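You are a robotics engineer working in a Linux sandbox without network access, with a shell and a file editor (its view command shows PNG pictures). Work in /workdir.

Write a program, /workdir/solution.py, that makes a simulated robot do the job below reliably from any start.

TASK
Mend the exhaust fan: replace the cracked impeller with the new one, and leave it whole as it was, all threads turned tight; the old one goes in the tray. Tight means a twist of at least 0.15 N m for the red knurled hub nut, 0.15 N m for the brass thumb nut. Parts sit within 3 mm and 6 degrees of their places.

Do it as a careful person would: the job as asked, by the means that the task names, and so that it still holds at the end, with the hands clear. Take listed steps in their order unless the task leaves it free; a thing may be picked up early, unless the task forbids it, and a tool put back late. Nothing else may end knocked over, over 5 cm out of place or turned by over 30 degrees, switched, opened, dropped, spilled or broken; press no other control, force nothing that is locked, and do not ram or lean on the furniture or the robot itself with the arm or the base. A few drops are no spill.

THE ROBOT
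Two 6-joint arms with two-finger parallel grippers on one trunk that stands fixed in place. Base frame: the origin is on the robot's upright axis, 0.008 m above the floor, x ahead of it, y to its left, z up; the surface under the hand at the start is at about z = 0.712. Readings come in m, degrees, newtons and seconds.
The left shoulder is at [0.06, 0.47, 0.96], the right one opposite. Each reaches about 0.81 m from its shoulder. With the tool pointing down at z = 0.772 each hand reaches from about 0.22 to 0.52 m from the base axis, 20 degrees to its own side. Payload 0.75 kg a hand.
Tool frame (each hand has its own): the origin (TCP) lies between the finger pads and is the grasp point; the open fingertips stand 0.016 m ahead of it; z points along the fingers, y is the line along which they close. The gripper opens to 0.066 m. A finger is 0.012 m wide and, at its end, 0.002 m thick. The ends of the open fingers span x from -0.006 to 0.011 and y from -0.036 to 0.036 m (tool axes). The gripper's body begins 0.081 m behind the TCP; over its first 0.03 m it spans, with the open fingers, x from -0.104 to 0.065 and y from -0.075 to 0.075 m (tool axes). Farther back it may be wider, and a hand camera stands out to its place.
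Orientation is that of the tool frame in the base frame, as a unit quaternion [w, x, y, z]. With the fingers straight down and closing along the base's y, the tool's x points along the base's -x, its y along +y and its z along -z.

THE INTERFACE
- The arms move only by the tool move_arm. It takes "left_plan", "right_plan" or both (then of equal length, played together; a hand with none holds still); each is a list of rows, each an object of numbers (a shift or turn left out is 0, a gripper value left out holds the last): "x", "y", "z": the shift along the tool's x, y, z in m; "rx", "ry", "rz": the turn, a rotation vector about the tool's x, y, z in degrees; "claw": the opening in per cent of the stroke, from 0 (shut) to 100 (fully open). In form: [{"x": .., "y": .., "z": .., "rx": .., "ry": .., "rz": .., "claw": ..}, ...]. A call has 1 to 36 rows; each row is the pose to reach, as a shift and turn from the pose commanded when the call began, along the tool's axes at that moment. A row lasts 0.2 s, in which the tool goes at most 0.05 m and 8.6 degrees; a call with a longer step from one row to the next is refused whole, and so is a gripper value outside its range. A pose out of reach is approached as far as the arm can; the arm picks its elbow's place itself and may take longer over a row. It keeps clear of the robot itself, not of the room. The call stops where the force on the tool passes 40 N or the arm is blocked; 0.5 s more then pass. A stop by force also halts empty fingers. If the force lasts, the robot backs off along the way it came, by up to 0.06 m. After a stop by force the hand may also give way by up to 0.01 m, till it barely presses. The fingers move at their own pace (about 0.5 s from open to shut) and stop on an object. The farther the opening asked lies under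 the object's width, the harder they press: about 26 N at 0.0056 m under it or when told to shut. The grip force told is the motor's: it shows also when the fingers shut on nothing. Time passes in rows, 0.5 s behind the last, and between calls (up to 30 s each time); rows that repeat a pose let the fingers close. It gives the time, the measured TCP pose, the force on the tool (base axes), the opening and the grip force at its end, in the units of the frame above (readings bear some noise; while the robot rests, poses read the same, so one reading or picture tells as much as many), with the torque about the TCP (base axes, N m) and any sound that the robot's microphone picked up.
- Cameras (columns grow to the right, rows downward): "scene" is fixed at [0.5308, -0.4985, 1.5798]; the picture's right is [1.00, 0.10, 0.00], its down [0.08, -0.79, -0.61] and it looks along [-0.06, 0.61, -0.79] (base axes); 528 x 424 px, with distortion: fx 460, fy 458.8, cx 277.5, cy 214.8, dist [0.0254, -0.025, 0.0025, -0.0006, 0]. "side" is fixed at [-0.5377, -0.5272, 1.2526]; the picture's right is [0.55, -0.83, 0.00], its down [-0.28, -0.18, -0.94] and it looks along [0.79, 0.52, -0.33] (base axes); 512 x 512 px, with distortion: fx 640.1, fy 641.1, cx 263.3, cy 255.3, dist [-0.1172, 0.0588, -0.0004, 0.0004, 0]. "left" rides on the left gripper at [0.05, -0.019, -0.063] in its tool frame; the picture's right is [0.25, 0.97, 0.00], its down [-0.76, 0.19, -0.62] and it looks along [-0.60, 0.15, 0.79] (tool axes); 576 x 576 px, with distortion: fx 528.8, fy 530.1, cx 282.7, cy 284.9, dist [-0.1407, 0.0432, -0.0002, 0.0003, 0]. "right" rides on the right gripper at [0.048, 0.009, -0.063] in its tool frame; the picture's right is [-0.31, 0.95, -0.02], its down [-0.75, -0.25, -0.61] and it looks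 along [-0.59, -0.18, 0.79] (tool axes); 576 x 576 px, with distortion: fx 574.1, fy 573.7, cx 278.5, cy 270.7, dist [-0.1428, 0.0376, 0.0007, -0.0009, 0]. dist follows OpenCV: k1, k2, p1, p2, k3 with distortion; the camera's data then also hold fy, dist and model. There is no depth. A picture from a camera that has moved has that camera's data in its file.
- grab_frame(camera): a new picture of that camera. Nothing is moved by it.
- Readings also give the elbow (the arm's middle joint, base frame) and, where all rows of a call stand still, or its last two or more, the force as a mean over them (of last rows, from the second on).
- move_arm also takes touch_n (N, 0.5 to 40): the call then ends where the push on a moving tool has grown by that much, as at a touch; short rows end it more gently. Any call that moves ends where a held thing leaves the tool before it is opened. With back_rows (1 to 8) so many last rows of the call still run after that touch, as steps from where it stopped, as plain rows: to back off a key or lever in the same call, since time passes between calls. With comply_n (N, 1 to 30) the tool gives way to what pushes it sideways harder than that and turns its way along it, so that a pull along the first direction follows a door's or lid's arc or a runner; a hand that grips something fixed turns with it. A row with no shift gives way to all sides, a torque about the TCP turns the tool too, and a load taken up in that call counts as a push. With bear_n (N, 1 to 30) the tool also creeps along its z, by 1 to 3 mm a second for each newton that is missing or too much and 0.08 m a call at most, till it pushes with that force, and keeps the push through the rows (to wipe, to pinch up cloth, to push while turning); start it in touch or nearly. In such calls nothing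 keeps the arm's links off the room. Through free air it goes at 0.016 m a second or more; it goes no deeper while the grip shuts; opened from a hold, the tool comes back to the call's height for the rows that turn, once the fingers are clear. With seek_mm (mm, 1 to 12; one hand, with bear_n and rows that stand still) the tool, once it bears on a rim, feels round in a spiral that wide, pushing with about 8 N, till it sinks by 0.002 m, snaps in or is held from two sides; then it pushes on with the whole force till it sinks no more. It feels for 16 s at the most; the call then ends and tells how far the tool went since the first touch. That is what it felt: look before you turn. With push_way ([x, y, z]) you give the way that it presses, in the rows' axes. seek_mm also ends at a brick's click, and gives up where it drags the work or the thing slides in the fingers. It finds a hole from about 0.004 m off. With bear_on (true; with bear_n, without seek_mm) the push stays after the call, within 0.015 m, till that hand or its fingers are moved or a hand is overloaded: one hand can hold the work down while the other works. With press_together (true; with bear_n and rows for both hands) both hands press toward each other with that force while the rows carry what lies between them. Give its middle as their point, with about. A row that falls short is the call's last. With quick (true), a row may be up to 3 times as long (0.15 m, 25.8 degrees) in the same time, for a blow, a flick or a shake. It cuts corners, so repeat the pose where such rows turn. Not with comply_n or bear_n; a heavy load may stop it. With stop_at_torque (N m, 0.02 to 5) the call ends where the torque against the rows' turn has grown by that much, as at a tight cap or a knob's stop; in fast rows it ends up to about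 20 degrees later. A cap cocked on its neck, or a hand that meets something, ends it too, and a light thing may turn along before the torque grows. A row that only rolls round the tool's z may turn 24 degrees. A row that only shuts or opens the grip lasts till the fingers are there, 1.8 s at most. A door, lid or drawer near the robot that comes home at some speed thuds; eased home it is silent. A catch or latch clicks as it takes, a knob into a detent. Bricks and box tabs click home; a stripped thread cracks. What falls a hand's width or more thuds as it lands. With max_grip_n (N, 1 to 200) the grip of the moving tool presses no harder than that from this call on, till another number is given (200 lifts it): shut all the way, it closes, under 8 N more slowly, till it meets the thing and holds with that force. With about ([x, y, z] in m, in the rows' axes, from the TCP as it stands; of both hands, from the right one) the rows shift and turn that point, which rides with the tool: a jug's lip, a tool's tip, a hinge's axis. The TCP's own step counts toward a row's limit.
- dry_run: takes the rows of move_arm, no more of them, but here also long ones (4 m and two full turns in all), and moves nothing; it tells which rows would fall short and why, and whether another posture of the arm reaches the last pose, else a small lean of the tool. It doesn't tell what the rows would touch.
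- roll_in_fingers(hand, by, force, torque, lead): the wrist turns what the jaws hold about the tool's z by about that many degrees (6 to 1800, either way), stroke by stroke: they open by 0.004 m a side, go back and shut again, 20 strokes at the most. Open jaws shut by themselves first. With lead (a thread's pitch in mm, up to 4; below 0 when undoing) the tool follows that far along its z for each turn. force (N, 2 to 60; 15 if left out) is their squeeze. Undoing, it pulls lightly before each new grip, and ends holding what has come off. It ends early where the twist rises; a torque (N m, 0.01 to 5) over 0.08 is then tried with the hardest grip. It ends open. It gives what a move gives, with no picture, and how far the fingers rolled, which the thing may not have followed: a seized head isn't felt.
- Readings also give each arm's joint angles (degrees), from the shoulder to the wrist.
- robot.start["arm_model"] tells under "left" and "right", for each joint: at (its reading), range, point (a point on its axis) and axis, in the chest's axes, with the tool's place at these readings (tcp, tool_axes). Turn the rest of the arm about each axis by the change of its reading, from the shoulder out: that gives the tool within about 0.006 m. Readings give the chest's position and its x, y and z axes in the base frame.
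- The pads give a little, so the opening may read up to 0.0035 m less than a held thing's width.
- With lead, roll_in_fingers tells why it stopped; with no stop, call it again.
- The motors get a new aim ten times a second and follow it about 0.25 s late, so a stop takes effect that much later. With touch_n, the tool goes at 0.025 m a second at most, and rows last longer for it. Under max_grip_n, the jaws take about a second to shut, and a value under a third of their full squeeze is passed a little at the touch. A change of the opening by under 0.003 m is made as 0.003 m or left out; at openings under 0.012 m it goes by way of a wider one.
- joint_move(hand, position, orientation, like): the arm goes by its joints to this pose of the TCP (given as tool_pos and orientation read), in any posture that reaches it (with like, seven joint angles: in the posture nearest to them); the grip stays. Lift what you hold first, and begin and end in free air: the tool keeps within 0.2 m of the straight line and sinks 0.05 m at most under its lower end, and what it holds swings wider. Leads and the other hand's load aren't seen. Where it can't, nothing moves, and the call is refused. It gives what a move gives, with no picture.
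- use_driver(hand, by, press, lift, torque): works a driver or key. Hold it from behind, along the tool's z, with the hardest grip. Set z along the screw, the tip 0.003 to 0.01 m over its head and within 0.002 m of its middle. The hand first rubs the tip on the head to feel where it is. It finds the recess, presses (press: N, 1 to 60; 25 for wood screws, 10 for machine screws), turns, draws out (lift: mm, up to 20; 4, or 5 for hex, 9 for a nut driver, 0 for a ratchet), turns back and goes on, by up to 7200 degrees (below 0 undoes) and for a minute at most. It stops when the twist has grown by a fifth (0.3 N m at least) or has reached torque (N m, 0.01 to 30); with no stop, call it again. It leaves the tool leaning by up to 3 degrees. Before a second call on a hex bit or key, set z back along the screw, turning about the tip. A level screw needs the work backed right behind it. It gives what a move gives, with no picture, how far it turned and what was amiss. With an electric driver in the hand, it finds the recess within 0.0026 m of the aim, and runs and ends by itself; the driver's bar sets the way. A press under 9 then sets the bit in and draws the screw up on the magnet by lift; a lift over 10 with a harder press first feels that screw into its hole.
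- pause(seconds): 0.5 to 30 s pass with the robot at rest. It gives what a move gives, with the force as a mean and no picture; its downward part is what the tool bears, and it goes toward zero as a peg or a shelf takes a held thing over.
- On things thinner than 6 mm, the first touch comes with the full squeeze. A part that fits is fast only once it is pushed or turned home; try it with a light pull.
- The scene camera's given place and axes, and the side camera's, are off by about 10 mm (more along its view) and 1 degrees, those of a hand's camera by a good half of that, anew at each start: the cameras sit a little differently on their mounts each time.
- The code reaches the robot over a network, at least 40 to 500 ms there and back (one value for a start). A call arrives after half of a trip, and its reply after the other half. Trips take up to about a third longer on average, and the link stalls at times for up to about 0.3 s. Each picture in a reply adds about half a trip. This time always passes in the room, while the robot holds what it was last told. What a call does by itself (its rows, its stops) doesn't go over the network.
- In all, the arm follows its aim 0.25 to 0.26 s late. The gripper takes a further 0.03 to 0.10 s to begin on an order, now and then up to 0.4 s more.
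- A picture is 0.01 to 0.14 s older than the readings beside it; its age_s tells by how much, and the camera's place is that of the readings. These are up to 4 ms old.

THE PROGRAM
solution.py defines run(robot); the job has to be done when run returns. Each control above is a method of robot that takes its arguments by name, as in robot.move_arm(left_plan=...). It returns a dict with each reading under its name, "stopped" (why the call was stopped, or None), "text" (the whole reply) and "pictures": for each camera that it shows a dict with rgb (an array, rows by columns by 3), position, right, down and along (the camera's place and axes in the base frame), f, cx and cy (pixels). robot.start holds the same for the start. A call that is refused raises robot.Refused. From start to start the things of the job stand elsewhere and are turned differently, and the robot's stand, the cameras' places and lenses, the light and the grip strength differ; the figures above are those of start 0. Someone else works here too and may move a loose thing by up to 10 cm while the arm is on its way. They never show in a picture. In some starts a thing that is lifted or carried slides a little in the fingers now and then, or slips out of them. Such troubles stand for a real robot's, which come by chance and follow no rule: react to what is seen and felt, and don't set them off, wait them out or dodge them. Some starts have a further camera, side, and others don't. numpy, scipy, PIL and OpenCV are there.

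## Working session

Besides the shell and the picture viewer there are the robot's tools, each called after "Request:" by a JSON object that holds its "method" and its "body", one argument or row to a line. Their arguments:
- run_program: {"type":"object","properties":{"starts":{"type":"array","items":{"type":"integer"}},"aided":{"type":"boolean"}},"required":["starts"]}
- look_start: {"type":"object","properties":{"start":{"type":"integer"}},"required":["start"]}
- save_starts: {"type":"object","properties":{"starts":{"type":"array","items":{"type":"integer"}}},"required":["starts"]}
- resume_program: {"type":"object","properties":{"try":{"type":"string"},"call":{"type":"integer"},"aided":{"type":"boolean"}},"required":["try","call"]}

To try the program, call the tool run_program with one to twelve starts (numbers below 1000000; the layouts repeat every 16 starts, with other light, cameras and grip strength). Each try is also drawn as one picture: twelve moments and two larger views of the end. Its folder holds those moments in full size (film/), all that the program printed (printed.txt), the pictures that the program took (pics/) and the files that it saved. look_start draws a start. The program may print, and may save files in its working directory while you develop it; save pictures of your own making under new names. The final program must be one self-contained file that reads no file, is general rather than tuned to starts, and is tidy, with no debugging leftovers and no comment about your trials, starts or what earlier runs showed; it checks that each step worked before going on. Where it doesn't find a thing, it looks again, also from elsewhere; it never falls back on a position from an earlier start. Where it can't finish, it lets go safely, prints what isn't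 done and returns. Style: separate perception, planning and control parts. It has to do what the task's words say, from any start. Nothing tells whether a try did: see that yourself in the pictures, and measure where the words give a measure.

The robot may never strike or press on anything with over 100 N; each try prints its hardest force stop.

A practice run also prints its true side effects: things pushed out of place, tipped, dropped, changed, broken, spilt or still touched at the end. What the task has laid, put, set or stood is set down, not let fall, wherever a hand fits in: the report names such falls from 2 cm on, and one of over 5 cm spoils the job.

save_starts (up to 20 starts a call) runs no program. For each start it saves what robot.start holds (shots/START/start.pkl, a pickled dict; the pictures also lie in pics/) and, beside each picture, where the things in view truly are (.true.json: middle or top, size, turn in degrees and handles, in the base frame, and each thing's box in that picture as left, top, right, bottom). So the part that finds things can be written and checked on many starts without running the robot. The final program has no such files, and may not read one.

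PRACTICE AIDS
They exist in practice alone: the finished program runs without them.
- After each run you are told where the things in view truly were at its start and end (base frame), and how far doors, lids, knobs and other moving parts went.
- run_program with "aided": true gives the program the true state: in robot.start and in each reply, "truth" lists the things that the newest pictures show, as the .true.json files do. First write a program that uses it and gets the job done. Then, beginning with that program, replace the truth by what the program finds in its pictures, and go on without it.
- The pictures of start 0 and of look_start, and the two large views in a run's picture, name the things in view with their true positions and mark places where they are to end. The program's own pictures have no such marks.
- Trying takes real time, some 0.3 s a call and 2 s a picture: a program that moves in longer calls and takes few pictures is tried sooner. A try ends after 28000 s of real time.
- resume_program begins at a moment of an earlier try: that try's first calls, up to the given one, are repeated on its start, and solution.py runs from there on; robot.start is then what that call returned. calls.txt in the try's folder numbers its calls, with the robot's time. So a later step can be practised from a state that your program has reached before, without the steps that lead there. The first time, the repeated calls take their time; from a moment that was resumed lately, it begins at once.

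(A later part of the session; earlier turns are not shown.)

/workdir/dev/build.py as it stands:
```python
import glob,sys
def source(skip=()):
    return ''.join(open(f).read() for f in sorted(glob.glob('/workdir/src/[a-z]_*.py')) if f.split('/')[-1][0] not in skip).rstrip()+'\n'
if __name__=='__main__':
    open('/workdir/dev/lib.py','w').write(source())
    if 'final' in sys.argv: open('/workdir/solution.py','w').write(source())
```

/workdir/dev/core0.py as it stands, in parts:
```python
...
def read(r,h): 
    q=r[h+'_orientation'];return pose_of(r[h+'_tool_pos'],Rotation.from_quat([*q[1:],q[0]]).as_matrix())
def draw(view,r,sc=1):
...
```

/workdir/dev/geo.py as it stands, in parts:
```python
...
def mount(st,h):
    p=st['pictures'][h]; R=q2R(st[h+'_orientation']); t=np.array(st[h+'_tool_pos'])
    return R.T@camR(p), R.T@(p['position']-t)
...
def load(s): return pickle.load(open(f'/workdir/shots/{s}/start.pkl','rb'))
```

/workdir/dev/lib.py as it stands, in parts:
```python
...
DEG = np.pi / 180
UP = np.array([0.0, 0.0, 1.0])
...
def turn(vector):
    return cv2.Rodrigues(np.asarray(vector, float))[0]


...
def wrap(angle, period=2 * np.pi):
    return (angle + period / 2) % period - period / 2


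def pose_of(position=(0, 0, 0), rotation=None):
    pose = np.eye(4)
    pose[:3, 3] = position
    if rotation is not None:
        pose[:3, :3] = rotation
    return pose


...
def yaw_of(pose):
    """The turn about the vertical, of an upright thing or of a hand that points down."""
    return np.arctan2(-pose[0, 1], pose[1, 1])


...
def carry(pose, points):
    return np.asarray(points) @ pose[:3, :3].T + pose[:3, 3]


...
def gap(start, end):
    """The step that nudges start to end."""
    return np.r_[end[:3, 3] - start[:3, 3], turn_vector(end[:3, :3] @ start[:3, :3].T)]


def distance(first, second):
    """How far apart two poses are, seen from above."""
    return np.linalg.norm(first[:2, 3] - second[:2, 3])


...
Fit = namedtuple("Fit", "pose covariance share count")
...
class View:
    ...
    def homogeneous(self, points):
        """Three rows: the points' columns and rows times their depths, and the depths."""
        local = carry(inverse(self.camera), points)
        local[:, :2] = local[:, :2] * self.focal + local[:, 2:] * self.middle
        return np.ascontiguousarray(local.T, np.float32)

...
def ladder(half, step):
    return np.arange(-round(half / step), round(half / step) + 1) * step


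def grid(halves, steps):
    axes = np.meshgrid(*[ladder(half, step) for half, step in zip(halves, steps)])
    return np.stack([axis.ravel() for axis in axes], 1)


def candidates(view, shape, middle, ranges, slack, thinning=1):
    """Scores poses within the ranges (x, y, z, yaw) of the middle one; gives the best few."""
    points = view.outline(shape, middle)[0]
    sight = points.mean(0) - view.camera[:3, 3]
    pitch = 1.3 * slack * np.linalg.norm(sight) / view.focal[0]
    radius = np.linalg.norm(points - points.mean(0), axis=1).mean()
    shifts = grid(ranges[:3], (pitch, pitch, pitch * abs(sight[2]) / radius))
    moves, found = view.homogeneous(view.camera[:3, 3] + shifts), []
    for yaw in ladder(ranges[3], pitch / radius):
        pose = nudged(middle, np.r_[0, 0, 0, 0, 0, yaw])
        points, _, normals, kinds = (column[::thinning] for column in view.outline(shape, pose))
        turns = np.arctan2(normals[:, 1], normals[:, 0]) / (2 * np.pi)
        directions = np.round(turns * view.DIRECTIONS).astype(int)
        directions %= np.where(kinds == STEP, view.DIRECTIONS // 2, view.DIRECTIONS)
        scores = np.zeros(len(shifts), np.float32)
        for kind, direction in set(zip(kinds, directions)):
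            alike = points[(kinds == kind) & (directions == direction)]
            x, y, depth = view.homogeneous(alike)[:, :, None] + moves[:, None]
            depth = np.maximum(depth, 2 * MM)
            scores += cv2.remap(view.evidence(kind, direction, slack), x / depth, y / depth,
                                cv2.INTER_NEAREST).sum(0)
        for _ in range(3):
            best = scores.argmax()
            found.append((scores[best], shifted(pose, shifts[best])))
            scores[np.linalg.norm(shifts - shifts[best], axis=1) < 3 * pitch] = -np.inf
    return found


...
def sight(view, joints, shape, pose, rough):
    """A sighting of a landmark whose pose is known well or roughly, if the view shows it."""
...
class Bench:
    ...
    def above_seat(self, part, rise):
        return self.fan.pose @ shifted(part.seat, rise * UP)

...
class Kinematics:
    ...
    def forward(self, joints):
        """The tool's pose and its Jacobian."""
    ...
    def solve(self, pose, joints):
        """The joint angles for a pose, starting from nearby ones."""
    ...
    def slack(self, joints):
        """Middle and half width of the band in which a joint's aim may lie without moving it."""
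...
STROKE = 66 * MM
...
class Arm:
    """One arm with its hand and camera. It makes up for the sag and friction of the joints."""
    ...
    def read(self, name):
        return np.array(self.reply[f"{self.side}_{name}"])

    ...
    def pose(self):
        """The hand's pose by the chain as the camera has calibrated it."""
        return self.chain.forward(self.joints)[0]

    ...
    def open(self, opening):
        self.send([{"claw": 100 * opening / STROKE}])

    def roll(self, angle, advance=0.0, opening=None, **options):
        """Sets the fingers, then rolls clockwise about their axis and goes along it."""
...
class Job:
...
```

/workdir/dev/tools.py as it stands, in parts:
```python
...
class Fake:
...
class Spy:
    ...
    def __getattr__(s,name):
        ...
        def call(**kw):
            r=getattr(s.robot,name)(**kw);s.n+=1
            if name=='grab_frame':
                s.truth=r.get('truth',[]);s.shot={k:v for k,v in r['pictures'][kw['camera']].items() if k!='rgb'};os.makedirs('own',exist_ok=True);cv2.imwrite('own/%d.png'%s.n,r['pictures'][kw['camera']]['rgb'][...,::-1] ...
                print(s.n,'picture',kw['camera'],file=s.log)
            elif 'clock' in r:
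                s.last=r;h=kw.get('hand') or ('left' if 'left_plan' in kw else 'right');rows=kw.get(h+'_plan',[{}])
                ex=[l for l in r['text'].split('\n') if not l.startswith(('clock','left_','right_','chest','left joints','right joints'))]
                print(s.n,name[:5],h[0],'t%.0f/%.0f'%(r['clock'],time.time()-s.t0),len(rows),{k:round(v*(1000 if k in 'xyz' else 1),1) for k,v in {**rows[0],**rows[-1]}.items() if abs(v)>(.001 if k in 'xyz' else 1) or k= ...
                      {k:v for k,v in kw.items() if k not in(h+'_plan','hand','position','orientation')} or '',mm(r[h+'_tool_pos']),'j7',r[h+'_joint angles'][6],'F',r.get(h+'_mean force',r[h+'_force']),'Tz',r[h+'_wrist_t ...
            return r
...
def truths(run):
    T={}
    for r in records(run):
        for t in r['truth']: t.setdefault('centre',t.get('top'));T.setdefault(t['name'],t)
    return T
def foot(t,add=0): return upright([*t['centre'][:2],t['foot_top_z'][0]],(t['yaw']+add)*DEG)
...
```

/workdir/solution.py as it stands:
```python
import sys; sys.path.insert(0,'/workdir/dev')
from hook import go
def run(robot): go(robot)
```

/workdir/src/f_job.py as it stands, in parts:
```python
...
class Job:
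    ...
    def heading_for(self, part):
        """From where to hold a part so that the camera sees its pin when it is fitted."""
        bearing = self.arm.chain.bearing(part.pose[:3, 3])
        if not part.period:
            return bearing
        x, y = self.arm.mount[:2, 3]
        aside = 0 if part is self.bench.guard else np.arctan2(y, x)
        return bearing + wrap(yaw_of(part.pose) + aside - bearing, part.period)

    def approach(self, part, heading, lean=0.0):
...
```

Request:
{"method": "run_program", "body": {
  "starts": [2,8,12],
  "aided": true
}}

```text
start 2: the program ran to its end; ended at 12 s after 6 calls; force stops 0; side effects: none; picture: runs/016_start2/film.png
truly, at the start (base frame, m): new impeller middle [0.456, 0.018, 0.74], turned 78.0 degrees; wire guard middle [0.518, 0.178, 0.808], turned -61.0 degrees; red knurled hub nut middle [0.518, 0.178, 0.803], turned -106.0 degrees; brass thumb nut middle [0.471, 0.261, 0.795], turned -106.0 degrees; brass thumb nut middle [0.564, 0.096, 0.795], turned -106.0 degrees; cracked impeller middle [0.517, 0.175, 0.77], turned -106.0 degrees; fan scrap top [0.426, -0.207, 0.73], turned -99.0 degrees; tray middle [0.426, -0.207, 0.736], turned -99.0 degrees; green exhaust fan middle [0.518, 0.178, 0.765], turned -106.0 degrees; batten holder middle [0.613, -0.173, 0.746], turned -95.0 degrees; see-through carrier bag middle [0.632, -0.229, 0.785]; wide yellow tape roll middle [0.664, -0.11, 0.757], turned -95.0 degrees; batten holder middle [0.605, -0.242, 0.746], turned -95.0 degrees; screw box middle [0.607, -0.313, 0.744], turned -90.0 degrees; ceiling rose middle [0.695, -0.225, 0.78], turned -95.0 degrees; ceiling rose middle [0.718, -0.158, 0.742], turned -96.0 degrees
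truly, at the end (base frame, m): new impeller middle [0.456, 0.018, 0.74], turned 78.0 degrees; wire guard middle [0.518, 0.178, 0.808], turned -61.0 degrees; red knurled hub nut middle [0.518, 0.178, 0.803], turned -106.0 degrees; brass thumb nut middle [0.471, 0.261, 0.795], turned -106.0 degrees; brass thumb nut middle [0.564, 0.096, 0.795], turned -106.0 degrees; cracked impeller middle [0.517, 0.175, 0.77], turned -106.0 degrees; fan scrap top [0.426, -0.207, 0.73], turned -99.0 degrees; tray middle [0.426, -0.207, 0.736], turned -99.0 degrees; lead's lamp holder middle [0.61, -0.453, 0.743], turned 119.0 degrees; lamp holder push bar middle [0.611, -0.456, 0.742], slid to -0.003 (shut -0.003, open 0.003); screw box middle [0.607, -0.313, 0.744], turned -90.0 degrees; green exhaust fan middle [0.518, 0.178, 0.765], turned -106.0 degrees; holder box middle [0.637, -0.556, 0.758], turned -95.0 degrees; batten holder middle [0.605, -0.242, 0.746], turned -95.0 degrees; see-through carrier bag middle [0.632, -0.229, 0.785]
truly, parts that move: lamp holder push bar slides from -3 (shut) to 3 (open) mm: -3 at the start, -3 to -3 on the way, -3 at the end

start 8: the program ran to its end; ended at 12 s after 6 calls; force stops 0; side effects: none; picture: runs/016_start8/film.png
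truly, at the start (base frame, m): new impeller middle [0.361, -0.174, 0.738], turned 69.0 degrees; brass collar middle [0.419, 0.17, 0.787], turned -72.0 degrees; wire guard middle [0.419, 0.17, 0.805], turned -27.0 degrees; red knurled hub nut middle [0.419, 0.17, 0.8], turned -72.0 degrees; brass thumb nut middle [0.337, 0.213, 0.793], turned -72.0 degrees; brass thumb nut middle [0.502, 0.128, 0.793], turned -72.0 degrees; cracked impeller middle [0.42, 0.168, 0.768], turned -72.0 degrees; fan scrap top [0.378, -0.039, 0.728], turned -89.0 degrees; tray middle [0.378, -0.039, 0.734], turned -89.0 degrees; green exhaust fan middle [0.419, 0.17, 0.763], turned -72.0 degrees; batten holder middle [0.56, -0.142, 0.747], turned -90.0 degrees; wide yellow tape roll middle [0.604, -0.074, 0.753], turned -90.0 degrees; see-through carrier bag middle [0.584, -0.195, 0.783]; batten holder middle [0.558, -0.211, 0.747], turned -90.0 degrees; ceiling rose middle [0.646, -0.186, 0.779], turned -90.0 degrees; screw box middle [0.566, -0.282, 0.741], turned -85.0 degrees
truly, at the end (base frame, m): new impeller middle [0.361, -0.174, 0.738], turned 69.0 degrees; brass collar middle [0.419, 0.17, 0.787], turned -72.0 degrees; wire guard middle [0.419, 0.17, 0.805], turned -27.0 degrees; red knurled hub nut middle [0.419, 0.17, 0.8], turned -72.0 degrees; brass thumb nut middle [0.337, 0.213, 0.793], turned -72.0 degrees; brass thumb nut middle [0.502, 0.128, 0.793], turned -72.0 degrees; cracked impeller middle [0.42, 0.168, 0.768], turned -72.0 degrees; fan scrap top [0.378, -0.039, 0.728], turned -89.0 degrees; lead's lamp holder middle [0.575, -0.412, 0.742], turned 123.0 degrees; lamp holder push bar middle [0.576, -0.415, 0.741], slid to -0.003 (shut -0.003, open 0.003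); screw box middle [0.566, -0.282, 0.741], turned -85.0 degrees; holder box middle [0.62, -0.521, 0.757], turned -90.0 degrees; green exhaust fan middle [0.419, 0.17, 0.763], turned -72.0 degrees; batten holder middle [0.558, -0.211, 0.747], turned -90.0 degrees; see-through carrier bag middle [0.584, -0.195, 0.783]; exhaust fan leaflet middle [0.784, 0.357, 0.857], turned -88.0 degrees
truly, parts that move: lamp holder push bar slides from -3 (shut) to 3 (open) mm: -3 at the start, -3 to -3 on the way, -3 at the end

start 12: the program ran to its end; ended at 13 s after 6 calls; force stops 0; side effects: none; picture: runs/016_start12/film.png
truly, at the start (base frame, m): new impeller middle [0.35, 0.071, 0.727], turned 52.0 degrees; brass collar middle [0.389, 0.25, 0.776], turned -82.0 degrees; wire guard middle [0.389, 0.25, 0.795], turned -37.0 degrees; red knurled hub nut middle [0.389, 0.25, 0.79], turned -82.0 degrees; brass thumb nut middle [0.312, 0.308, 0.782], turned -82.0 degrees; brass thumb nut middle [0.466, 0.192, 0.782], turned -82.0 degrees; cracked impeller middle [0.389, 0.247, 0.757], turned -82.0 degrees; fan scrap top [0.377, -0.1, 0.716], turned -104.0 degrees; green exhaust fan middle [0.389, 0.25, 0.751], turned -82.0 degrees; tray middle [0.377, -0.1, 0.722], turned -104.0 degrees; batten holder middle [0.549, -0.048, 0.733], turned -88.0 degrees; see-through carrier bag middle [0.575, -0.1, 0.771]; exhaust fan leaflet middle [0.712, 0.334, 0.845], turned -103.0 degrees; wide yellow tape roll middle [0.59, 0.021, 0.743], turned -88.0 degrees; batten holder middle [0.55, -0.117, 0.733], turned -88.0 degrees; screw box middle [0.561, -0.188, 0.731], turned -83.0 degrees
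truly, at the end (base frame, m): new impeller middle [0.35, 0.071, 0.727], turned 52.0 degrees; wire guard middle [0.389, 0.25, 0.795], turned -37.0 degrees; red knurled hub nut middle [0.389, 0.25, 0.79], turned -82.0 degrees; brass thumb nut middle [0.312, 0.308, 0.782], turned -82.0 degrees; brass thumb nut middle [0.466, 0.192, 0.782], turned -82.0 degrees; cracked impeller middle [0.389, 0.247, 0.757], turned -82.0 degrees; fan scrap top [0.377, -0.1, 0.716], turned -104.0 degrees; lead's lamp holder middle [0.54, -0.334, 0.729], turned 138.0 degrees; lamp holder push bar middle [0.542, -0.337, 0.729], slid to -0.003 (shut -0.003, open 0.003); green exhaust fan middle [0.389, 0.25, 0.751], turned -82.0 degrees; exhaust fan leaflet middle [0.712, 0.334, 0.845], turned -103.0 degrees; holder box middle [0.625, -0.424, 0.744], turned -88.0 degrees; fan plate box middle [0.65, -0.549, 0.768], turned -41.0 degrees; screw box middle [0.561, -0.188, 0.731], turned -83.0 degrees
truly, parts that move: lamp holder push bar slides from -3 (shut) to 3 (open) mm: -3 at the start, -3 to -3 on the way, -3 at the end
```

```bash
cd /workdir && for r in runs/016*; do echo $r; grep -E "STEP|Setback|FAIL|FINI|Error|File" $r/out.txt | cut -c1-150; done
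```

```text
runs/016_start12
=== STEP 0 find the things (0s)
6 log error TypeError('cannot unpack non-iterable NoneType object')
  File "/workdir/dev/hook.py", line 64, in go
    if not job.attempt(step): print('FAILED',name);return
  File "/workdir/dev/lib.py", line 1185, in attempt
  File "/workdir/dev/lib.py", line 1232, in survey
  File "/workdir/dev/hook.py", line 25, in g
  File "/workdir/dev/lib.py", line 1262, in find_fingers
  File "/workdir/dev/lib.py", line 584, in find_mount
  File "/workdir/dev/hook.py", line 10, in g
  File "/workdir/dev/lib.py", line 555, in locate
  File "/workdir/dev/lib.py", line 522, in candidates
runs/016_start2
=== STEP 0 find the things (0s)
6 log error TypeError('cannot unpack non-iterable NoneType object')
  File "/workdir/dev/hook.py", line 64, in go
    if not job.attempt(step): print('FAILED',name);return
  File "/workdir/dev/lib.py", line 1185, in attempt
  File "/workdir/dev/lib.py", line 1232, in survey
  File "/workdir/dev/hook.py", line 25, in g
  File "/workdir/dev/lib.py", line 1262, in find_fingers
  File "/workdir/dev/lib.py", line 584, in find_mount
  File "/workdir/dev/hook.py", line 10, in g
  File "/workdir/dev/lib.py", line 555, in locate
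  File "/workdir/dev/lib.py", line 522, in candidates
runs/016_start8
=== STEP 0 find the things (0s)
6 log error TypeError('cannot unpack non-iterable NoneType object')
  File "/workdir/dev/hook.py", line 64, in go
    if not job.attempt(step): print('FAILED',name);return
  File "/workdir/dev/lib.py", line 1185, in attempt
  File "/workdir/dev/lib.py", line 1232, in survey
  File "/workdir/dev/hook.py", line 25, in g
  File "/workdir/dev/lib.py", line 1262, in find_fingers
  File "/workdir/dev/lib.py", line 584, in find_mount
  File "/workdir/dev/hook.py", line 10, in g
  File "/workdir/dev/lib.py", line 555, in locate
  File "/workdir/dev/lib.py", line 522, in candidates
```

```bash
cd /workdir && tail -3 runs/016_start2/out.txt | cut -c1-250; python - <<'E'
p='/workdir/src/c_perception.py';s=open(p).read()
s=s.replace('''    shifts = grid(ranges[:3], (pitch, pitch, pitch * abs(sight[2]) / radius))
    moves, found = view.homogeneous(view.camera[:3, 3] + shifts), []
    for yaw in ladder(ranges[3], pitch / radius):
''','''    lattice = grid(ranges[:3], (pitch, pitch, pitch * abs(sight[2]) / radius))
    batches, found = np.array_split(lattice, 1 + len(lattice) // 20000), []
    for yaw, shifts in product(ladder(ranges[3], pitch / radius), batches):
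        moves = view.homogeneous(view.camera[:3, 3] + shifts)
''').replace("sight = points.mean(0)","ray = points.mean(0)").replace("np.linalg.norm(sight)","np.linalg.norm(ray)").replace("abs(sight[2])","max(abs(ray[2]), radius)")
open(p,'w').write(s)
E
python dev/build.py; cat > dev/smoke.py <<'E'
"""flow test against a crude stand-in for the robot; fits return what was expected"""
from tools import *
import lib,hook
N=sys.argv[1];run='015_start'+N;st=pickle.load(open(f'/workdir/runs/{run}/start.pkl','rb'));T=truths(run);J=[None]
class Mock:
    class Refused(Exception): pass
    def __init__(s):
        s.start=st;s.arms={h:Arm(Fake(st),h) for h in('left','right')};s.r=dict(st);s.t=0
    def put(s,h,aim):
        a=s.arms[h];a.aim=aim;a.joints=a.nominal.solve(aim,a.joints);q=a.joints-a.nominal.slack(a.joints)[0];P=a.nominal.forward(q)[0]
        assert abs(q[5])<175*DEG and np.linalg.norm(gap(a.nominal.forward(a.joints)[0],aim))<.002,('reach',q/DEG)
        j=np.zeros(7);j[a.JOINTS]=q*a.senses/DEG;s.r={**s.r,h+'_tool_pos':P[:3,3],h+'_orientation':np.roll(Rotation.from_matrix(P[:3,:3]).as_quat(),1),h+'_joint angles':j,'stopped':None,'text':''}
    def joint_move(s,hand,position,orientation): s.put(hand,pose_of(position,Rotation.from_quat(np.roll(orientation,-1)).as_matrix()));return s.r
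    def pause(s,seconds): return s.r
    def move_arm(s,left_plan=None,right_plan=None,**k):
        h='left' if left_plan else 'right';a=s.arms[h];base=a.aim;rows=left_plan or right_plan;assert len(rows)<=36;json.dumps([rows,k])
        for r in rows:
            g=lambda *n:np.array([r.get(x,0) for x in n],float);s.put(h,base@pose_of(g(*'xyz'),turn(g('rx','ry','rz')*DEG)))
            if 'claw' in r:
                assert 0<=r['claw']<=100;s.r[h+'_gripper_width']=r['claw']*STROKE/100 or min(J[0].bench.parts,key=lambda p:np.linalg.norm(carry(p.pose,(p.tips+.016)*UP)-J[0].arm.pose[:3,3])).width-.001
        s.t=s.t+.05 if abs(rows[-1].get('rz',0)-3)<.01 else 0;s.r[h+'_wrist_torque']=[0,0,s.t]
        return s.r
    def grab_frame(s,camera): return st
def fit(v,sh,e,*a,**k): return Fit(e,np.eye(6)*1e-8,1.,400)
lib.locate=lib.refine=fit;lib.search=lambda v,sh,c,r,p,*a:[fit(v,sh,foot(T['green exhaust fan'],45) if p==np.pi else foot(T['tray']) if p==np.pi/2 else foot(T['new impeller']))]
lib.bare_table=lambda v,P:(P[...,1]<.65)
old=Job.__init__
def init(j,r): old(j,r);J[0]=j
Job.__init__=init;roll=Arm.roll
def rl(a,angle,advance=0.,**k):
    roll(a,angle,advance,**k)
    if advance:
        b=J[0].bench;p=min([p for p in b.parts if p.pitch],key=lambda p:distance(p.pose,a.pose));p.pose=b.above_seat(p,np.clip(p.rise-np.sign(advance)*.001,0,.0065))
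Arm.roll=rl;hook.keep=lambda *a,**k:0;cv2.imwrite=lambda *a:0
os.makedirs('/tmp/smoke',exist_ok=True);os.chdir('/tmp/smoke');hook.go(Mock())
E
for n in 2 8; do timeout 250 python dev/smoke.py $n; grep -E "Setback|FAIL|FINI|Error|error|File|carry_over|pick_up" /tmp/smoke/out.txt | cut -c1-150|tail -20; done
```

```text
                        ^^^^^^^^^^^^^^^^^^
cv2.error: OpenCV(4.12.0) /io/opencv/modules/imgproc/src/imgwarp.cpp:1713: error: (-215:Assertion failed) dst.cols < SHRT_MAX && dst.rows < SHRT_MAX && src.cols < SHRT_MAX && src.rows < SHRT_MAX in function 'remap'

277 pick_up l new impeller -83 9
Setback: the new impeller does not sit home.
304 carry_over l cracked impeller [250.5   0.  726. ]
304 pick_up l cracked impeller 6 0
320 carry_over l cracked impeller [ 426. -207.  726.]
321 pick_up r cracked impeller 68 0
341 pick_up l collar -50 0
Setback: the collar does not sit home.
368 pick_up l hub nut -32 0
420 pick_up l guard -30 0
Setback: the guard does not sit home.
447 pick_up l far thumb nut -43 0
505 pick_up l near thumb nut -16 0
FINISHED
265 carry_over l new impeller [378. -39. 725.]
266 pick_up r new impeller 45 0
286 pick_up l new impeller -74 6
Setback: the new impeller does not sit home.
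313 carry_over l cracked impeller [378. -39. 725.]
313 pick_up l cracked impeller -3 6
332 pick_up l collar -19 0
Setback: the collar does not sit home.
359 pick_up l hub nut -33 0
411 pick_up l guard 90 0
Setback: the guard does not sit home.
438 pick_up l far thumb nut -24 0
496 pick_up l near thumb nut -55 0
FINISHED
```

```bash
cd /workdir && python - <<'E'
p='/workdir/src/f_job.py';s=open(p).read()
s=s.replace('''        bearing = self.arm.chain.bearing(part.pose[:3, 3])
        if not part.period:
            return bearing
        x, y = self.arm.mount[:2, 3]
        aside = 0 if part is self.bench.guard else np.arctan2(y, x)
        return bearing + wrap(yaw_of(part.pose) + aside - bearing, part.period)
''','''        if part is self.bench.guard:
            return yaw_of(part.pose)
        bearing = self.arm.chain.bearing(part.pose[:3, 3])
        if not part.period:
            return bearing
        x, y = self.arm.mount[:2, 3]
        return bearing + wrap(yaw_of(part.pose) + np.arctan2(y, x) - bearing, part.period)
''')
open(p,'w').write(s)
E
python dev/build.py
```

```text
(no output)
```

Request:
{"method": "run_program", "body": {
  "starts": [2,8,12],
  "aided": true
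}}

```text
start 2: the program ran to its end; ended at 908 s after 439 calls; force stops 0; side effects: fan frame was pushed out of place; fan old is still touched; picture: runs/017_start2/film.png
truly, at the start (base frame, m): new impeller middle [0.456, 0.018, 0.74], turned 78.0 degrees; wire guard middle [0.518, 0.178, 0.808], turned -61.0 degrees; red knurled hub nut middle [0.518, 0.178, 0.803], turned -106.0 degrees; brass thumb nut middle [0.471, 0.261, 0.795], turned -106.0 degrees; brass thumb nut middle [0.564, 0.096, 0.795], turned -106.0 degrees; cracked impeller middle [0.517, 0.175, 0.77], turned -106.0 degrees; fan scrap top [0.426, -0.207, 0.73], turned -99.0 degrees; tray middle [0.426, -0.207, 0.736], turned -99.0 degrees; green exhaust fan middle [0.518, 0.178, 0.765], turned -106.0 degrees; batten holder middle [0.613, -0.173, 0.746], turned -95.0 degrees; see-through carrier bag middle [0.632, -0.229, 0.785]; wide yellow tape roll middle [0.664, -0.11, 0.757], turned -95.0 degrees; batten holder middle [0.605, -0.242, 0.746], turned -95.0 degrees; screw box middle [0.607, -0.313, 0.744], turned -90.0 degrees; ceiling rose middle [0.695, -0.225, 0.78], turned -95.0 degrees; ceiling rose middle [0.718, -0.158, 0.742], turned -96.0 degrees
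truly, at the end (base frame, m): new impeller middle [0.466, 0.218, 0.77], turned 39.0 degrees; brass collar middle [0.454, 0.404, 0.731], turned -77.0 degrees; wire guard middle [0.49, 0.508, 0.749], turned 30.0 degrees; red knurled hub nut middle [0.551, 0.323, 0.735], turned 53.0 degrees; brass thumb nut middle [0.442, 0.35, 0.734], turned -23.0 degrees; brass thumb nut middle [0.572, 0.555, 0.737], turned 42.0 degrees; cracked impeller middle [0.298, -0.36, 0.929], turned -130.0 degrees; fan scrap top [0.426, -0.207, 0.73], turned -99.0 degrees; tray middle [0.426, -0.207, 0.736], turned -99.0 degrees; screw box middle [0.607, -0.313, 0.744], turned -90.0 degrees; green exhaust fan middle [0.463, 0.216, 0.765], turned -106.0 degrees; lead's lamp holder middle [0.61, -0.453, 0.743], turned 119.0 degrees; batten holder middle [0.605, -0.242, 0.746], turned -95.0 degrees; see-through carrier bag middle [0.632, -0.229, 0.785]; batten holder middle [0.613, -0.173, 0.746], turned -95.0 degrees; holder box middle [0.637, -0.556, 0.758], turned -95.0 degrees
truly, parts that move: lamp holder push bar slides from -3 (shut) to 3 (open) mm: -3 at the start, -3 to -3 on the way, -3 at the end

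start 8: the program ran to its end; ended at 793 s after 372 calls; force stops 0; side effects: fan new on the floor; picture: runs/017_start8/film.png
truly, at the start (base frame, m): new impeller middle [0.361, -0.174, 0.738], turned 69.0 degrees; brass collar middle [0.419, 0.17, 0.787], turned -72.0 degrees; wire guard middle [0.419, 0.17, 0.805], turned -27.0 degrees; red knurled hub nut middle [0.419, 0.17, 0.8], turned -72.0 degrees; brass thumb nut middle [0.337, 0.213, 0.793], turned -72.0 degrees; brass thumb nut middle [0.502, 0.128, 0.793], turned -72.0 degrees; cracked impeller middle [0.42, 0.168, 0.768], turned -72.0 degrees; fan scrap top [0.378, -0.039, 0.728], turned -89.0 degrees; tray middle [0.378, -0.039, 0.734], turned -89.0 degrees; green exhaust fan middle [0.419, 0.17, 0.763], turned -72.0 degrees; batten holder middle [0.56, -0.142, 0.747], turned -90.0 degrees; wide yellow tape roll middle [0.604, -0.074, 0.753], turned -90.0 degrees; see-through carrier bag middle [0.584, -0.195, 0.783]; batten holder middle [0.558, -0.211, 0.747], turned -90.0 degrees; ceiling rose middle [0.646, -0.186, 0.779], turned -90.0 degrees; screw box middle [0.566, -0.282, 0.741], turned -85.0 degrees
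truly, at the end (base frame, m): new impeller middle [0.198, -0.099, 0.057], turned 124.0 degrees; brass collar middle [0.426, 0.37, 0.729], turned -46.0 degrees; wire guard middle [0.443, 0.492, 0.747], turned 0.0 degrees; red knurled hub nut middle [0.527, 0.262, 0.734], turned 68.0 degrees; brass thumb nut middle [0.408, 0.307, 0.732], turned 44.0 degrees; brass thumb nut middle [0.469, 0.326, 0.732], turned 65.0 degrees; cracked impeller middle [0.597, 0.436, 0.738], turned -64.0 degrees; fan scrap top [0.378, -0.039, 0.728], turned -89.0 degrees; tray middle [0.378, -0.039, 0.734], turned -89.0 degrees; screw box middle [0.566, -0.282, 0.741], turned -85.0 degrees; green exhaust fan middle [0.414, 0.176, 0.763], turned -71.0 degrees; batten holder middle [0.558, -0.211, 0.747], turned -90.0 degrees; lead's lamp holder middle [0.575, -0.412, 0.742], turned 123.0 degrees; see-through carrier bag middle [0.584, -0.195, 0.783]; batten holder middle [0.56, -0.142, 0.747], turned -90.0 degrees
truly, parts that move: lamp holder push bar slides from -3 (shut) to 3 (open) mm: -3 at the start, -3 to -3 on the way, -3 at the end

start 12: the program ran to its end; ended at 840 s after 391 calls; force stops 0; side effects: fan old is still touched; picture: runs/017_start12/film.png
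truly, at the start (base frame, m): new impeller middle [0.35, 0.071, 0.727], turned 52.0 degrees; brass collar middle [0.389, 0.25, 0.776], turned -82.0 degrees; wire guard middle [0.389, 0.25, 0.795], turned -37.0 degrees; red knurled hub nut middle [0.389, 0.25, 0.79], turned -82.0 degrees; brass thumb nut middle [0.312, 0.308, 0.782], turned -82.0 degrees; brass thumb nut middle [0.466, 0.192, 0.782], turned -82.0 degrees; cracked impeller middle [0.389, 0.247, 0.757], turned -82.0 degrees; fan scrap top [0.377, -0.1, 0.716], turned -104.0 degrees; green exhaust fan middle [0.389, 0.25, 0.751], turned -82.0 degrees; tray middle [0.377, -0.1, 0.722], turned -104.0 degrees; batten holder middle [0.549, -0.048, 0.733], turned -88.0 degrees; see-through carrier bag middle [0.575, -0.1, 0.771]; exhaust fan leaflet middle [0.712, 0.334, 0.845], turned -103.0 degrees; wide yellow tape roll middle [0.59, 0.021, 0.743], turned -88.0 degrees; batten holder middle [0.55, -0.117, 0.733], turned -88.0 degrees; screw box middle [0.561, -0.188, 0.731], turned -83.0 degrees
truly, at the end (base frame, m): new impeller middle [0.375, 0.256, 0.757], turned 30.0 degrees; brass collar middle [0.493, 0.381, 0.717], turned -79.0 degrees; wire guard middle [0.452, 0.563, 0.736], turned -30.0 degrees; red knurled hub nut middle [0.36, 0.386, 0.722], turned 50.0 degrees; brass thumb nut middle [0.428, 0.392, 0.72], turned -77.0 degrees; brass thumb nut middle [0.518, 0.301, 0.72], turned -87.0 degrees; cracked impeller middle [0.298, -0.035, 0.912], turned -134.0 degrees; fan scrap top [0.377, -0.1, 0.716], turned -104.0 degrees; tray middle [0.377, -0.1, 0.722], turned -104.0 degrees; batten holder middle [0.549, -0.048, 0.733], turned -88.0 degrees; see-through carrier bag middle [0.575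, -0.1, 0.771]; batten holder middle [0.55, -0.117, 0.733], turned -88.0 degrees; wide yellow tape roll middle [0.59, 0.021, 0.743], turned -88.0 degrees; screw box middle [0.561, -0.188, 0.731], turned -83.0 degrees; green exhaust fan middle [0.372, 0.254, 0.751], turned -113.0 degrees; lead's lamp holder middle [0.54, -0.334, 0.729], turned 138.0 degrees
truly, parts that move: lamp holder push bar slides from -3 (shut) to 3 (open) mm: -3 at the start, -3 to -3 on the way, -3 at the end
```

```bash
cd /workdir && for r in runs/017*; do echo $r; grep -E "STEP|Setback|FAIL|FINI|rror|lib.py" $r/out.txt | cut -c1-150; done
```

```text
runs/017_start12
=== STEP 0 find the things (0s)
=== STEP 40 get the right hand's bearings (95s)
=== STEP 55 bring the fan within reach (121s)
=== STEP 56 take off the near thumb nut (121s)
=== STEP 113 take off the far thumb nut (315s)
=== STEP 171 take off the guard (513s)
=== STEP 192 see how the impeller sits (559s)
=== STEP 195 take off the hub nut (564s)
=== STEP 249 take off the collar (716s)
Setback: the fan is not where it was.
=== STEP 272 take off the cracked impeller (761s)
=== STEP 295 fetch the new impeller (809s)
=== STEP 296 fit the new impeller (812s)
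=== STEP 316 lay the cracked impeller in the tray (851s)
Setback: the hand does not get there.
Setback: the tray is not where it was.
Setback: the tray is not where it was.
Setback: the tray is not where it was.
Setback: the tray is not where it was.
FAILED lay the cracked impeller in the tray
runs/017_start2
=== STEP 0 find the things (0s)
=== STEP 38 get the right hand's bearings (86s)
=== STEP 53 bring the fan within reach (110s)
=== STEP 65 take off the near thumb nut (158s)
=== STEP 117 take off the far thumb nut (342s)
Setback: stopped in row 7 (left hand): the held thing left the tool; the commanded pose is now the measured one.
=== STEP 181 take off the guard (527s)
=== STEP 200 see how the impeller sits (582s)
=== STEP 203 take off the hub nut (587s)
=== STEP 251 take off the collar (719s)
=== STEP 273 take off the cracked impeller (758s)
=== STEP 294 fetch the new impeller (800s)
=== STEP 295 fit the new impeller (801s)
Setback: the new impeller is not where it was.
=== STEP 329 lay the cracked impeller in the tray (857s)
Setback: the tray is not where it was.
Setback: the tray is not where it was.
Setback: the tray is not where it was.
Setback: the tray is not where it was.
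Setback: the tray is not where it was.
FAILED lay the cracked impeller in the tray
runs/017_start8
=== STEP 0 find the things (0s)
=== STEP 38 get the right hand's bearings (95s)
=== STEP 53 bring the fan within reach (121s)
=== STEP 54 take off the near thumb nut (121s)
=== STEP 106 take off the far thumb nut (290s)
=== STEP 163 take off the guard (460s)
=== STEP 182 see how the impeller sits (503s)
=== STEP 185 take off the hub nut (508s)
=== STEP 240 take off the collar (671s)
=== STEP 261 take off the cracked impeller (710s)
=== STEP 280 fetch the new impeller (749s)
Setback: the tray is not where it was.
Setback: stopped in row 6 (right hand): the held thing left the tool; the commanded pose is now the measured one.
Setback: the new impeller is not where it was.
Setback: the new impeller is not where it was.
Setback: the new impeller is not where it was.
FAILED fetch the new impeller
```

```bash
cd /workdir && cat > dev/log.sh <<'E'
#!/bin/bash
# log.sh run from to
awk -v a=$2 -v b=$3 '{n=($1=="===")?$3:$1; if(n ~ /^[0-9]+$/) c=n} c>=a && c<=b' /workdir/runs/$1/${4:-out.txt} | sed -E 's/ +/ /g; s/\[ /[/g; s/ \]/]/g; s/, /,/g; s/ thumb nut//; s/ impeller//' | cut -c1-${5:-170}
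E
chmod +x dev/log.sh; dev/log.sh 017_start12 0 56 | grep -v scan; dev/log.sh 017_start12 192 222;  dev/log.sh 017_start12 249 262; dev/log.sh 017_start12 296 345
```

```text
=== STEP 0 find the things (0s)
8 mount [50.7 -7.6 -66.8] [-0.1 -2.4 0.9] [-0. 0. 0.] 0.94/79
39 cal 1 0.89/502 size 0.961 [401.8 249.7 710.1] [0.1 0. 0. -1.4 0.1 0.] misfit 0.0 [0.959]
39 cal 2 0.81/269 size 0.955 [390.4 253. 713.2] [-0.1 -0.1 -0. -1.5 0.2 -2.7] misfit 0.2 [0.959]
39 cal 3 0.90/255 size 0.954 [389.4 253.9 712.4] [0. 0. 0.2 -1.8 0.3 -2.6] misfit 0.3 [0.959]
39 cal 4 0.78/273 size 0.953 [389.7 254.3 712.6] [0. -0. 0.3 -1.9 0.2 -2.5] misfit 0.4 [0.959]
39 cal 5 0.83/305 size 0.954 [390.4 253.9 711.9] [-0. 0.1 0.1 -1.9 0.2 -2.5] misfit 0.4 [0.959]
39 cal 6 0.85/318 size 0.954 [390.3 253.9 712.2] [-0. 0.1 0.1 -1.8 0.2 -2.5] misfit 0.4 [0.959]
39 cal 7 0.83/287 size 0.953 [389.4 253.8 714.] [0. -0.2 0.2 -1.8 0.3 -2.4] misfit 0.5 [0.959]
39 cal 8 0.84/487 size 0.951 [388.8 254.2 715.1] [0.1 -0.3 0.3 -1.8 0.4 -2.4] misfit 0.6 [0.959]
=== STEP 40 get the right hand's bearings (95s)
47 mount [41.3 11.4 -61.8] [4.9 3.4 0.7] [0. 0. -0.] 0.62/52
49 cal 1 0.86/471 size 0.960 [388.8 254.2 715.1] [0.3 -0. -0.2 0.2 -0. 4.] misfit 0.1 [0.959]
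51 cal 2 0.86/474 size 0.960 [388.8 254.2 715.1] [0.2 -0. -0.1 0.4 -0.1 4.2] misfit 0.4 [0.959]
53 cal 3 0.86/463 size 0.960 [388.8 254.2 715.1] [0.3 -0.1 -0.1 0.3 -0. 4.2] misfit 0.4 [0.959]
=== STEP 55 bring the fan within reach (121s)
=== STEP 56 take off the near (121s)
56 spin l near -1
56 approach l near -32
=== STEP 192 see how the sits (559s)
194 see fan [-0.4 0.4 -0.2] [-0.1 0.2 -0.1] 0.78/323 T[379,256,712] y-81 t0
194 see cracked [0.1 -0.1 -0.2] [-0.1 0. 26.7] 0.79/119 T[380,253,743] y-81 t0 rise -0.16
=== STEP 195 take off the hub nut (564s)
195 spin l hub nut -1
195 approach l hub nut -33
197 see fan [0.2 -0.4 0.2] [-0.1 0.1 0.1] 0.96/298 T[379,256,712] y-81 t0
199 see hub nut [-0.6 0. 0.6] [0.2 -0.2 0.] 0.87/61 T[379,256,781] y-81 t0 rise 0.61
201 see hub nut [0.5 -0. -0.4] [0.2 -0.1 -0.] 0.79/54 T[379,256,781] y-81 t0 rise 0.19
203 see hub nut [-0.8 0. -0.] [0.1 0.1 0.] 0.81/55 T[379,256,781] y-81 t0 rise 0.17
204 settle 1 [0.4 -0.5 0.5] [-0.2 -0.2 -0.2]
207 see hub nut [-1.2 0.1 0.3] [-0. -0.1 0.] 0.71/48 T[378,257,781] y-114 t0 rise 0.48
208 settle 1 [0.9 -0.7 -0.3] [-0.3 -0. -0.1]
211 see hub nut [-0.1 -0.1 1.2] [-0. 0.1 -0.] 0.73/49 T[378,256,782] y-144 t0 rise 1.64
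214 see hub nut [-0.2 0. 0.7] [0. -0.1 0.] 0.69/47 T[378,256,783] y-172 t0 rise 2.38
217 see hub nut [-0.3 0.1 1.1] [-0.2 -0. -0.] 0.66/45 T[378,256,784] y152 t0 rise 3.49
220 see hub nut [0.5 -0.2 1.5] [-0. 0. 0.] 0.76/51 T[378,256,785] y119 t0 rise 4.95
221 settle 1 [-0.1 0.2 -1.3] [0.1 0.1 -0.]
=== STEP 249 take off the collar (716s)
249 approach l collar -33
251 see fan [0. -6.4 -0.3] [-0.1 -0.1 3.6] 0.61/196 T[374,253,712] y-113 t0
253 see collar [0.4 -0.1 0.2] [-0. -0. 0.] 0.80/59 T[374,253,771] y-113 t0 rise 0.21
255 see collar [-0.1 0. 0.2] [-0. -0.2 -0.] 0.86/64 T[374,253,771] y-113 t0 rise 0.40
255 take l collar -33
257 settle 2 [-0.6 -0.1 0.1] [0. 0. 0.]
259 moved [-0.1 -0. -2.6] [0.2 0.1 0.] F [1.3 -1.2 -0.8]
260 held [0.3 -0.1 0.] [-0.2 -0.2 -0.] 0.89/41 w18.8 F[1.3 -1.2 -0.8] T[374,253,777] y-113 t0
260 see fan [0.5 -0.2 0.2] [-0.1 -0.2 -2.5] 0.52/69 T[374,253,712] y-113 t0
Setback: the fan is not where it was.
262 find l fan
=== STEP 296 fit the new (812s)
296 pick_up l new -28 0
296 approach l new -28 0
298 see new [-0.1 -1.3 -0.7] [-0.4 0. -0.4] 0.92/117 T[350,71,712] y52 t0
300 see new [0.1 -0.6 -0.3] [-0.4 -0.1 0.1] 0.91/117 T[350,71,712] y52 t0
302 see new [0.1 -0.1 -0.1] [-0.4 0. -0.1] 0.89/102 T[350,71,712] y52 t0
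302 take l new -28 0
304 thread_on l new
306 held [0.1 0.2 0.3] [0.4 -0.4 -0.4] 0.86/77 w31.1 F[-2.7 1. -1.5] T[375,256,830] y31 t1
306 see fan [-0.1 0.4 -0.] [-0. -0.1 -0.] 0.96/76 T[372,254,712] y-113 t0
308 held [0.2 -0.1 -0.2] [-0.1 -0.2 0.1] 0.86/77 w31.1 F[0.7 0. -1.] T[377,255,800] y31 t1
308 see fan [-0.1 -0.4 0.1] [0. 0.1 0.] 0.90/57 T[372,254,712] y-113 t0
310 moved [0.3 0.4 0.7] [0.1 -0.1 0.] F [0.7 0. -0.2]
311 held [-0.3 0.3 0.1] [0.7 0.6 -0.3] 0.87/79 w31.1 F[0.7 0. -0.2] T[375,256,783] y31 t1
311 lower l [372.3 257.5 745.3]
312 moved [0.6 -0.3 3.5] [-0.1 0. -0.1] F [-2.9 1.4 11.1]
312 let_go l
314 inspect l new
315 see new [-0.3 0.2 0.4] [-0.4 -0. -0.4] 0.88/111 T[375,256,743] y30 t0 rise -0.11
315 see fan [-0.2 0.1 0.2] [-0.4 -0.1 0.3] 0.97/85 T[372,254,712] y-113 t0
=== STEP 316 lay the cracked in the tray (851s)
316 carry_over l cracked [380.2 -92.5 715.1]
316 pick_up l cracked 19 21
316 approach l cracked 19 21
318 see cracked [-0.2 -0.6 -0.4] [-0.1 0.1 -0.2] 0.99/67 T[310,548,712] y-48 t0
320 see cracked [0.1 0.2 0.4] [-0.2 0.2 -0.] 0.88/96 T[310,548,712] y-48 t0
322 see cracked [-0.2 -0.2 0.] [-0.1 0.3 0.] 0.83/96 T[310,548,712] y-48 t0
322 take l cracked 19 21
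323 settle 1 [-0.7 0. -0.5] [-0.1 0.1 0.1]
325 find l tray
Setback: the hand does not get there.
329 carry_over l cracked [380.2 -92.5 715.1]
329 find l tray
331 held [0.7 -1. -0.9] [-0.6 -0.2 -0.2] 0.84/76 w29.4 F[-0.6 1.8 -1.3] T[309,23,872] y-129 t21
333 held [-0.9 0.2 0.9] [0.4 0.8 -0.2] 0.83/73 w29.4 F[0.5 -1.4 0.4] T[225,-70,873] y-78 t21
335 held [0.1 0. 0.1] [-0.2 -0.3 0.2] 0.81/71 w29.4 F[6. -6.7 1.2] T[430,50,865] y179 t22
337 held [-0.1 -0. 0.1] [-0.1 0. -0.1] 0.83/73 w29.4 F[-0.9 1.3 -1.6] T[388,18,872] y-123 t22
339 held [0. -0. -0.] [-0.1 -0. -0.] 0.82/74 w29.4 F[1.6 -2.2 -0.3] T[301,114,873] y-125 t21
341 held [0.1 -0.9 -1.] [-0.6 0.4 0.2] 0.73/66 w29.4 F[1. -1.9 1.1] T[245,30,873] y-144 t22
343 held [-0.3 0.9 1.] [0.7 -0.3 -0.2] 0.81/72 w29.4 F[2. -4.8 -0.9] T[297,-36,870] y-133 t22
Setback: the tray is not where it was.
345 find l tray
```

```bash
cd /workdir && dev/log.sh 017_start2 53 65; grep -B7 -A12 "Setback: stopped" runs/017_start2/out.txt | sed -E 's/ +/ /g; s/\[ /[/g'| cut -c1-150; dev/log.sh 017_start2 295 329; grep "left the tool" runs/017*/calls.log | cut -c1-330
```

```text
=== STEP 53 bring the fan within reach (110s)
53 approach l guard -60
55 see fan [0.5 -0.4 0.] [0. 0. 0.] 0.91/280 T[518,178,726] y-106 t0
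57 see guard [0.3 0.6 -0.2] [0. -0.1 -0.3] 0.84/169 T[518,178,784] y-61 t0 rise -0.18
59 see guard [-0. 0.1 0.1] [-0. -0.1 -0.1] 0.73/129 T[518,178,784] y-61 t0 rise -0.10
61 moved [2. -2. -0.5] [-0.3 -0.4 -0.2] F [3.6 -3.1 0.2]
64 see fan [-0.1 1.4 -0.2] [0. -0.1 -0.1] 0.92/293 T[474,210,726] y-106 t0
=== STEP 65 take off the near (158s)
65 spin l near -1
65 approach l near -26
162 settle 4 [-1.5 -0. 0. ] [-0.1 0.2 -0. ]
164 moved [-0.6 0.4 -5.3] [0.2 0.2 0. ] F [6. -4.1 -0.2]
165 held [0.1 -0.1 0.4] [0.7 -0.6 0. ] 0.91/41 w23.5 F[6. -4.1 -0.2] T[515, 130, 797] y-44 t1
165 see fan [-2.1 1.8 -3.4] [0. -0.3 -0.1] 0.71/44 T[469, 212, 726] y-106 t0
166 moved [0.9 -0.7 -0.7] [-0. -0.1 0. ] F [0.1 -0.5 -0.7]
167 held [-0. 0. 0.] [0.1 -0.1 -0. ] 0.91/41 w23.5 F[0.1 -0.5 -0.7] T[517, 129, 806] y-44 t1
167 see fan [-0.8 -0.2 0.8] [0.5 -0.6 0.4] 0.78/56 T[469, 212, 726] y-106 t0
Setback: stopped in row 7 (left hand): the held thing left the tool; the commanded pose is now the measured one.
170 moved [1.6 -2.1 14.8] [-1. -1.2 -0.1] F [-4. 3.9 -1. ]
171 find l far thumb nut
172 moved [-0.5 -0.4 -6.9] [0.4 0.7 -0.3] F [0. -0.1 0.3]
173 scan far thumb nut [792. 54.3 730.2] 0.67/52
180 scan far thumb nut [809.2 277.1 728.5] 0.85/67
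=== STEP 181 take off the guard (527s)
181 approach l guard -60
183 see fan [-1.7 -0.6 2.6] [-0.1 0. -0.1] 0.83/217 T[469, 212, 726] y-106 t0
185 see guard [0.3 0.7 0.3] [-0.1 -0.1 -0.4] 0.86/176 T[469, 212, 784] y-61 t0 rise 0.25
187 see guard [0.1 -0.2 -0.1] [0.1 -0.1 0.1] 0.80/145 T[469, 212, 784] y-61 t0 rise 0.18
187 take l guard -60
189 moved [-0.4 0.6 -2.3] [0.2 0.3 0.2] F [-1.7 1.7 -1.1]
=== STEP 295 fit the new (801s)
295 pick_up l new -22 9
295 approach l new -22 9
297 see new [1.1 0.8 -0.9] [0. -0.1 -0.2] 0.98/103 T[456,18,726] y78 t0
299 see new [-1.7 -4.4 1.2] [0.1 -0.2 -0.4] 0.02/2 T[388,55,726] y74 t0
Setback: the new is not where it was.
302 find l new
304 scan new [387.3 53.5 727.7] 0.95/135
304 pick_up l new -26 0
304 approach l new -26 0
306 see new [1.1 0.4 -0.5] [0. -0.2 -0.] 0.98/117 T[388,55,726] y74 t0
308 see new [0. 0.4 -0.1] [0.1 -0.2 -0.1] 0.98/115 T[388,55,726] y74 t0
310 see new [0. 0.3 0.1] [0.1 0.1 -0.1] 0.88/91 T[388,55,726] y74 t0
310 take l new -26 0
311 settle 1 [-0. 0.6 -1.1] [0.1 0. -0.]
313 thread_on l new
315 held [-0.1 0.3 0.2] [0.3 0. 4.4] 0.94/72 w30.2 F[-1.8 0.9 -0.8] T[465,219,845] y43 t0
315 see fan [-0.2 0.1 -0.3] [0. -0. 0.1] 0.99/68 T[463,216,726] y-106 t0
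317 held [0. 0. 0.] [0. -0.1 0.1] 0.92/71 w30.2 F[-2.2 0.9 -0.4] T[465,219,810] y38 t0
317 see fan [0.1 -0.1 0.1] [0. 0.1 0.] 1.00/44 T[463,216,726] y-106 t0
322 settle 4 [0.5 0.3 0.] [0.1 -0.2 0.2]
323 moved [-0.2 -0.1 -0.4] [-0.2 0.1 -0.3] F [2.2 -1.3 -0.9]
324 held [-0.1 0.1 0.1] [0.2 0.1 0.2] 0.92/72 w30.2 F[2.2 -1.3 -0.9] T[465,217,795] y38 t0
324 lower l [463. 217.3 758.8]
325 moved [0.6 0.1 3.7] [-0.1 0. -0.1] F [-1.2 0.5 7.9]
325 let_go l
327 inspect l new
328 see new [-0.3 -0.1 0.1] [-0.1 -0.1 1.3] 0.88/104 T[466,218,756] y39 t0 rise -0.26
328 see fan [-0.1 0.3 0.2] [0. 0.1 -0.1] 0.81/65 T[463,216,726] y-106 t0
=== STEP 329 lay the cracked in the tray (857s)
329 carry_over l cracked [444. 0. 729.]
329 pick_up l cracked 2 9
329 approach l cracked 2 9
runs/017_start2/calls.log:168 move_ l t372/506 8 {'x': -1.4, 'z': -19.3}  [517.5 128.2 846.3] j7 -1.4 F [0.3, -0.7, -2.8] Tz -0.02 w 1.7 0.0 ['stopped in row 7 (left hand): the held thing left the tool; the commanded pose is now the measured one']
runs/017_start8/calls.log:318 move_ r t687/850 12 {'x': 126.5, 'y': 3.6, 'z': 3.3, 'rz': -10.6}  [ 262.7 -116.3  948.8] j7 -4.8 F [-1.9, -2.6, -1.5] Tz -0.03 w 0.0 0.1 ['heard: thud, thud, thud', 'stopped in row 6 (right hand): the held thing left the tool; the commanded pose is now the measured one']
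```

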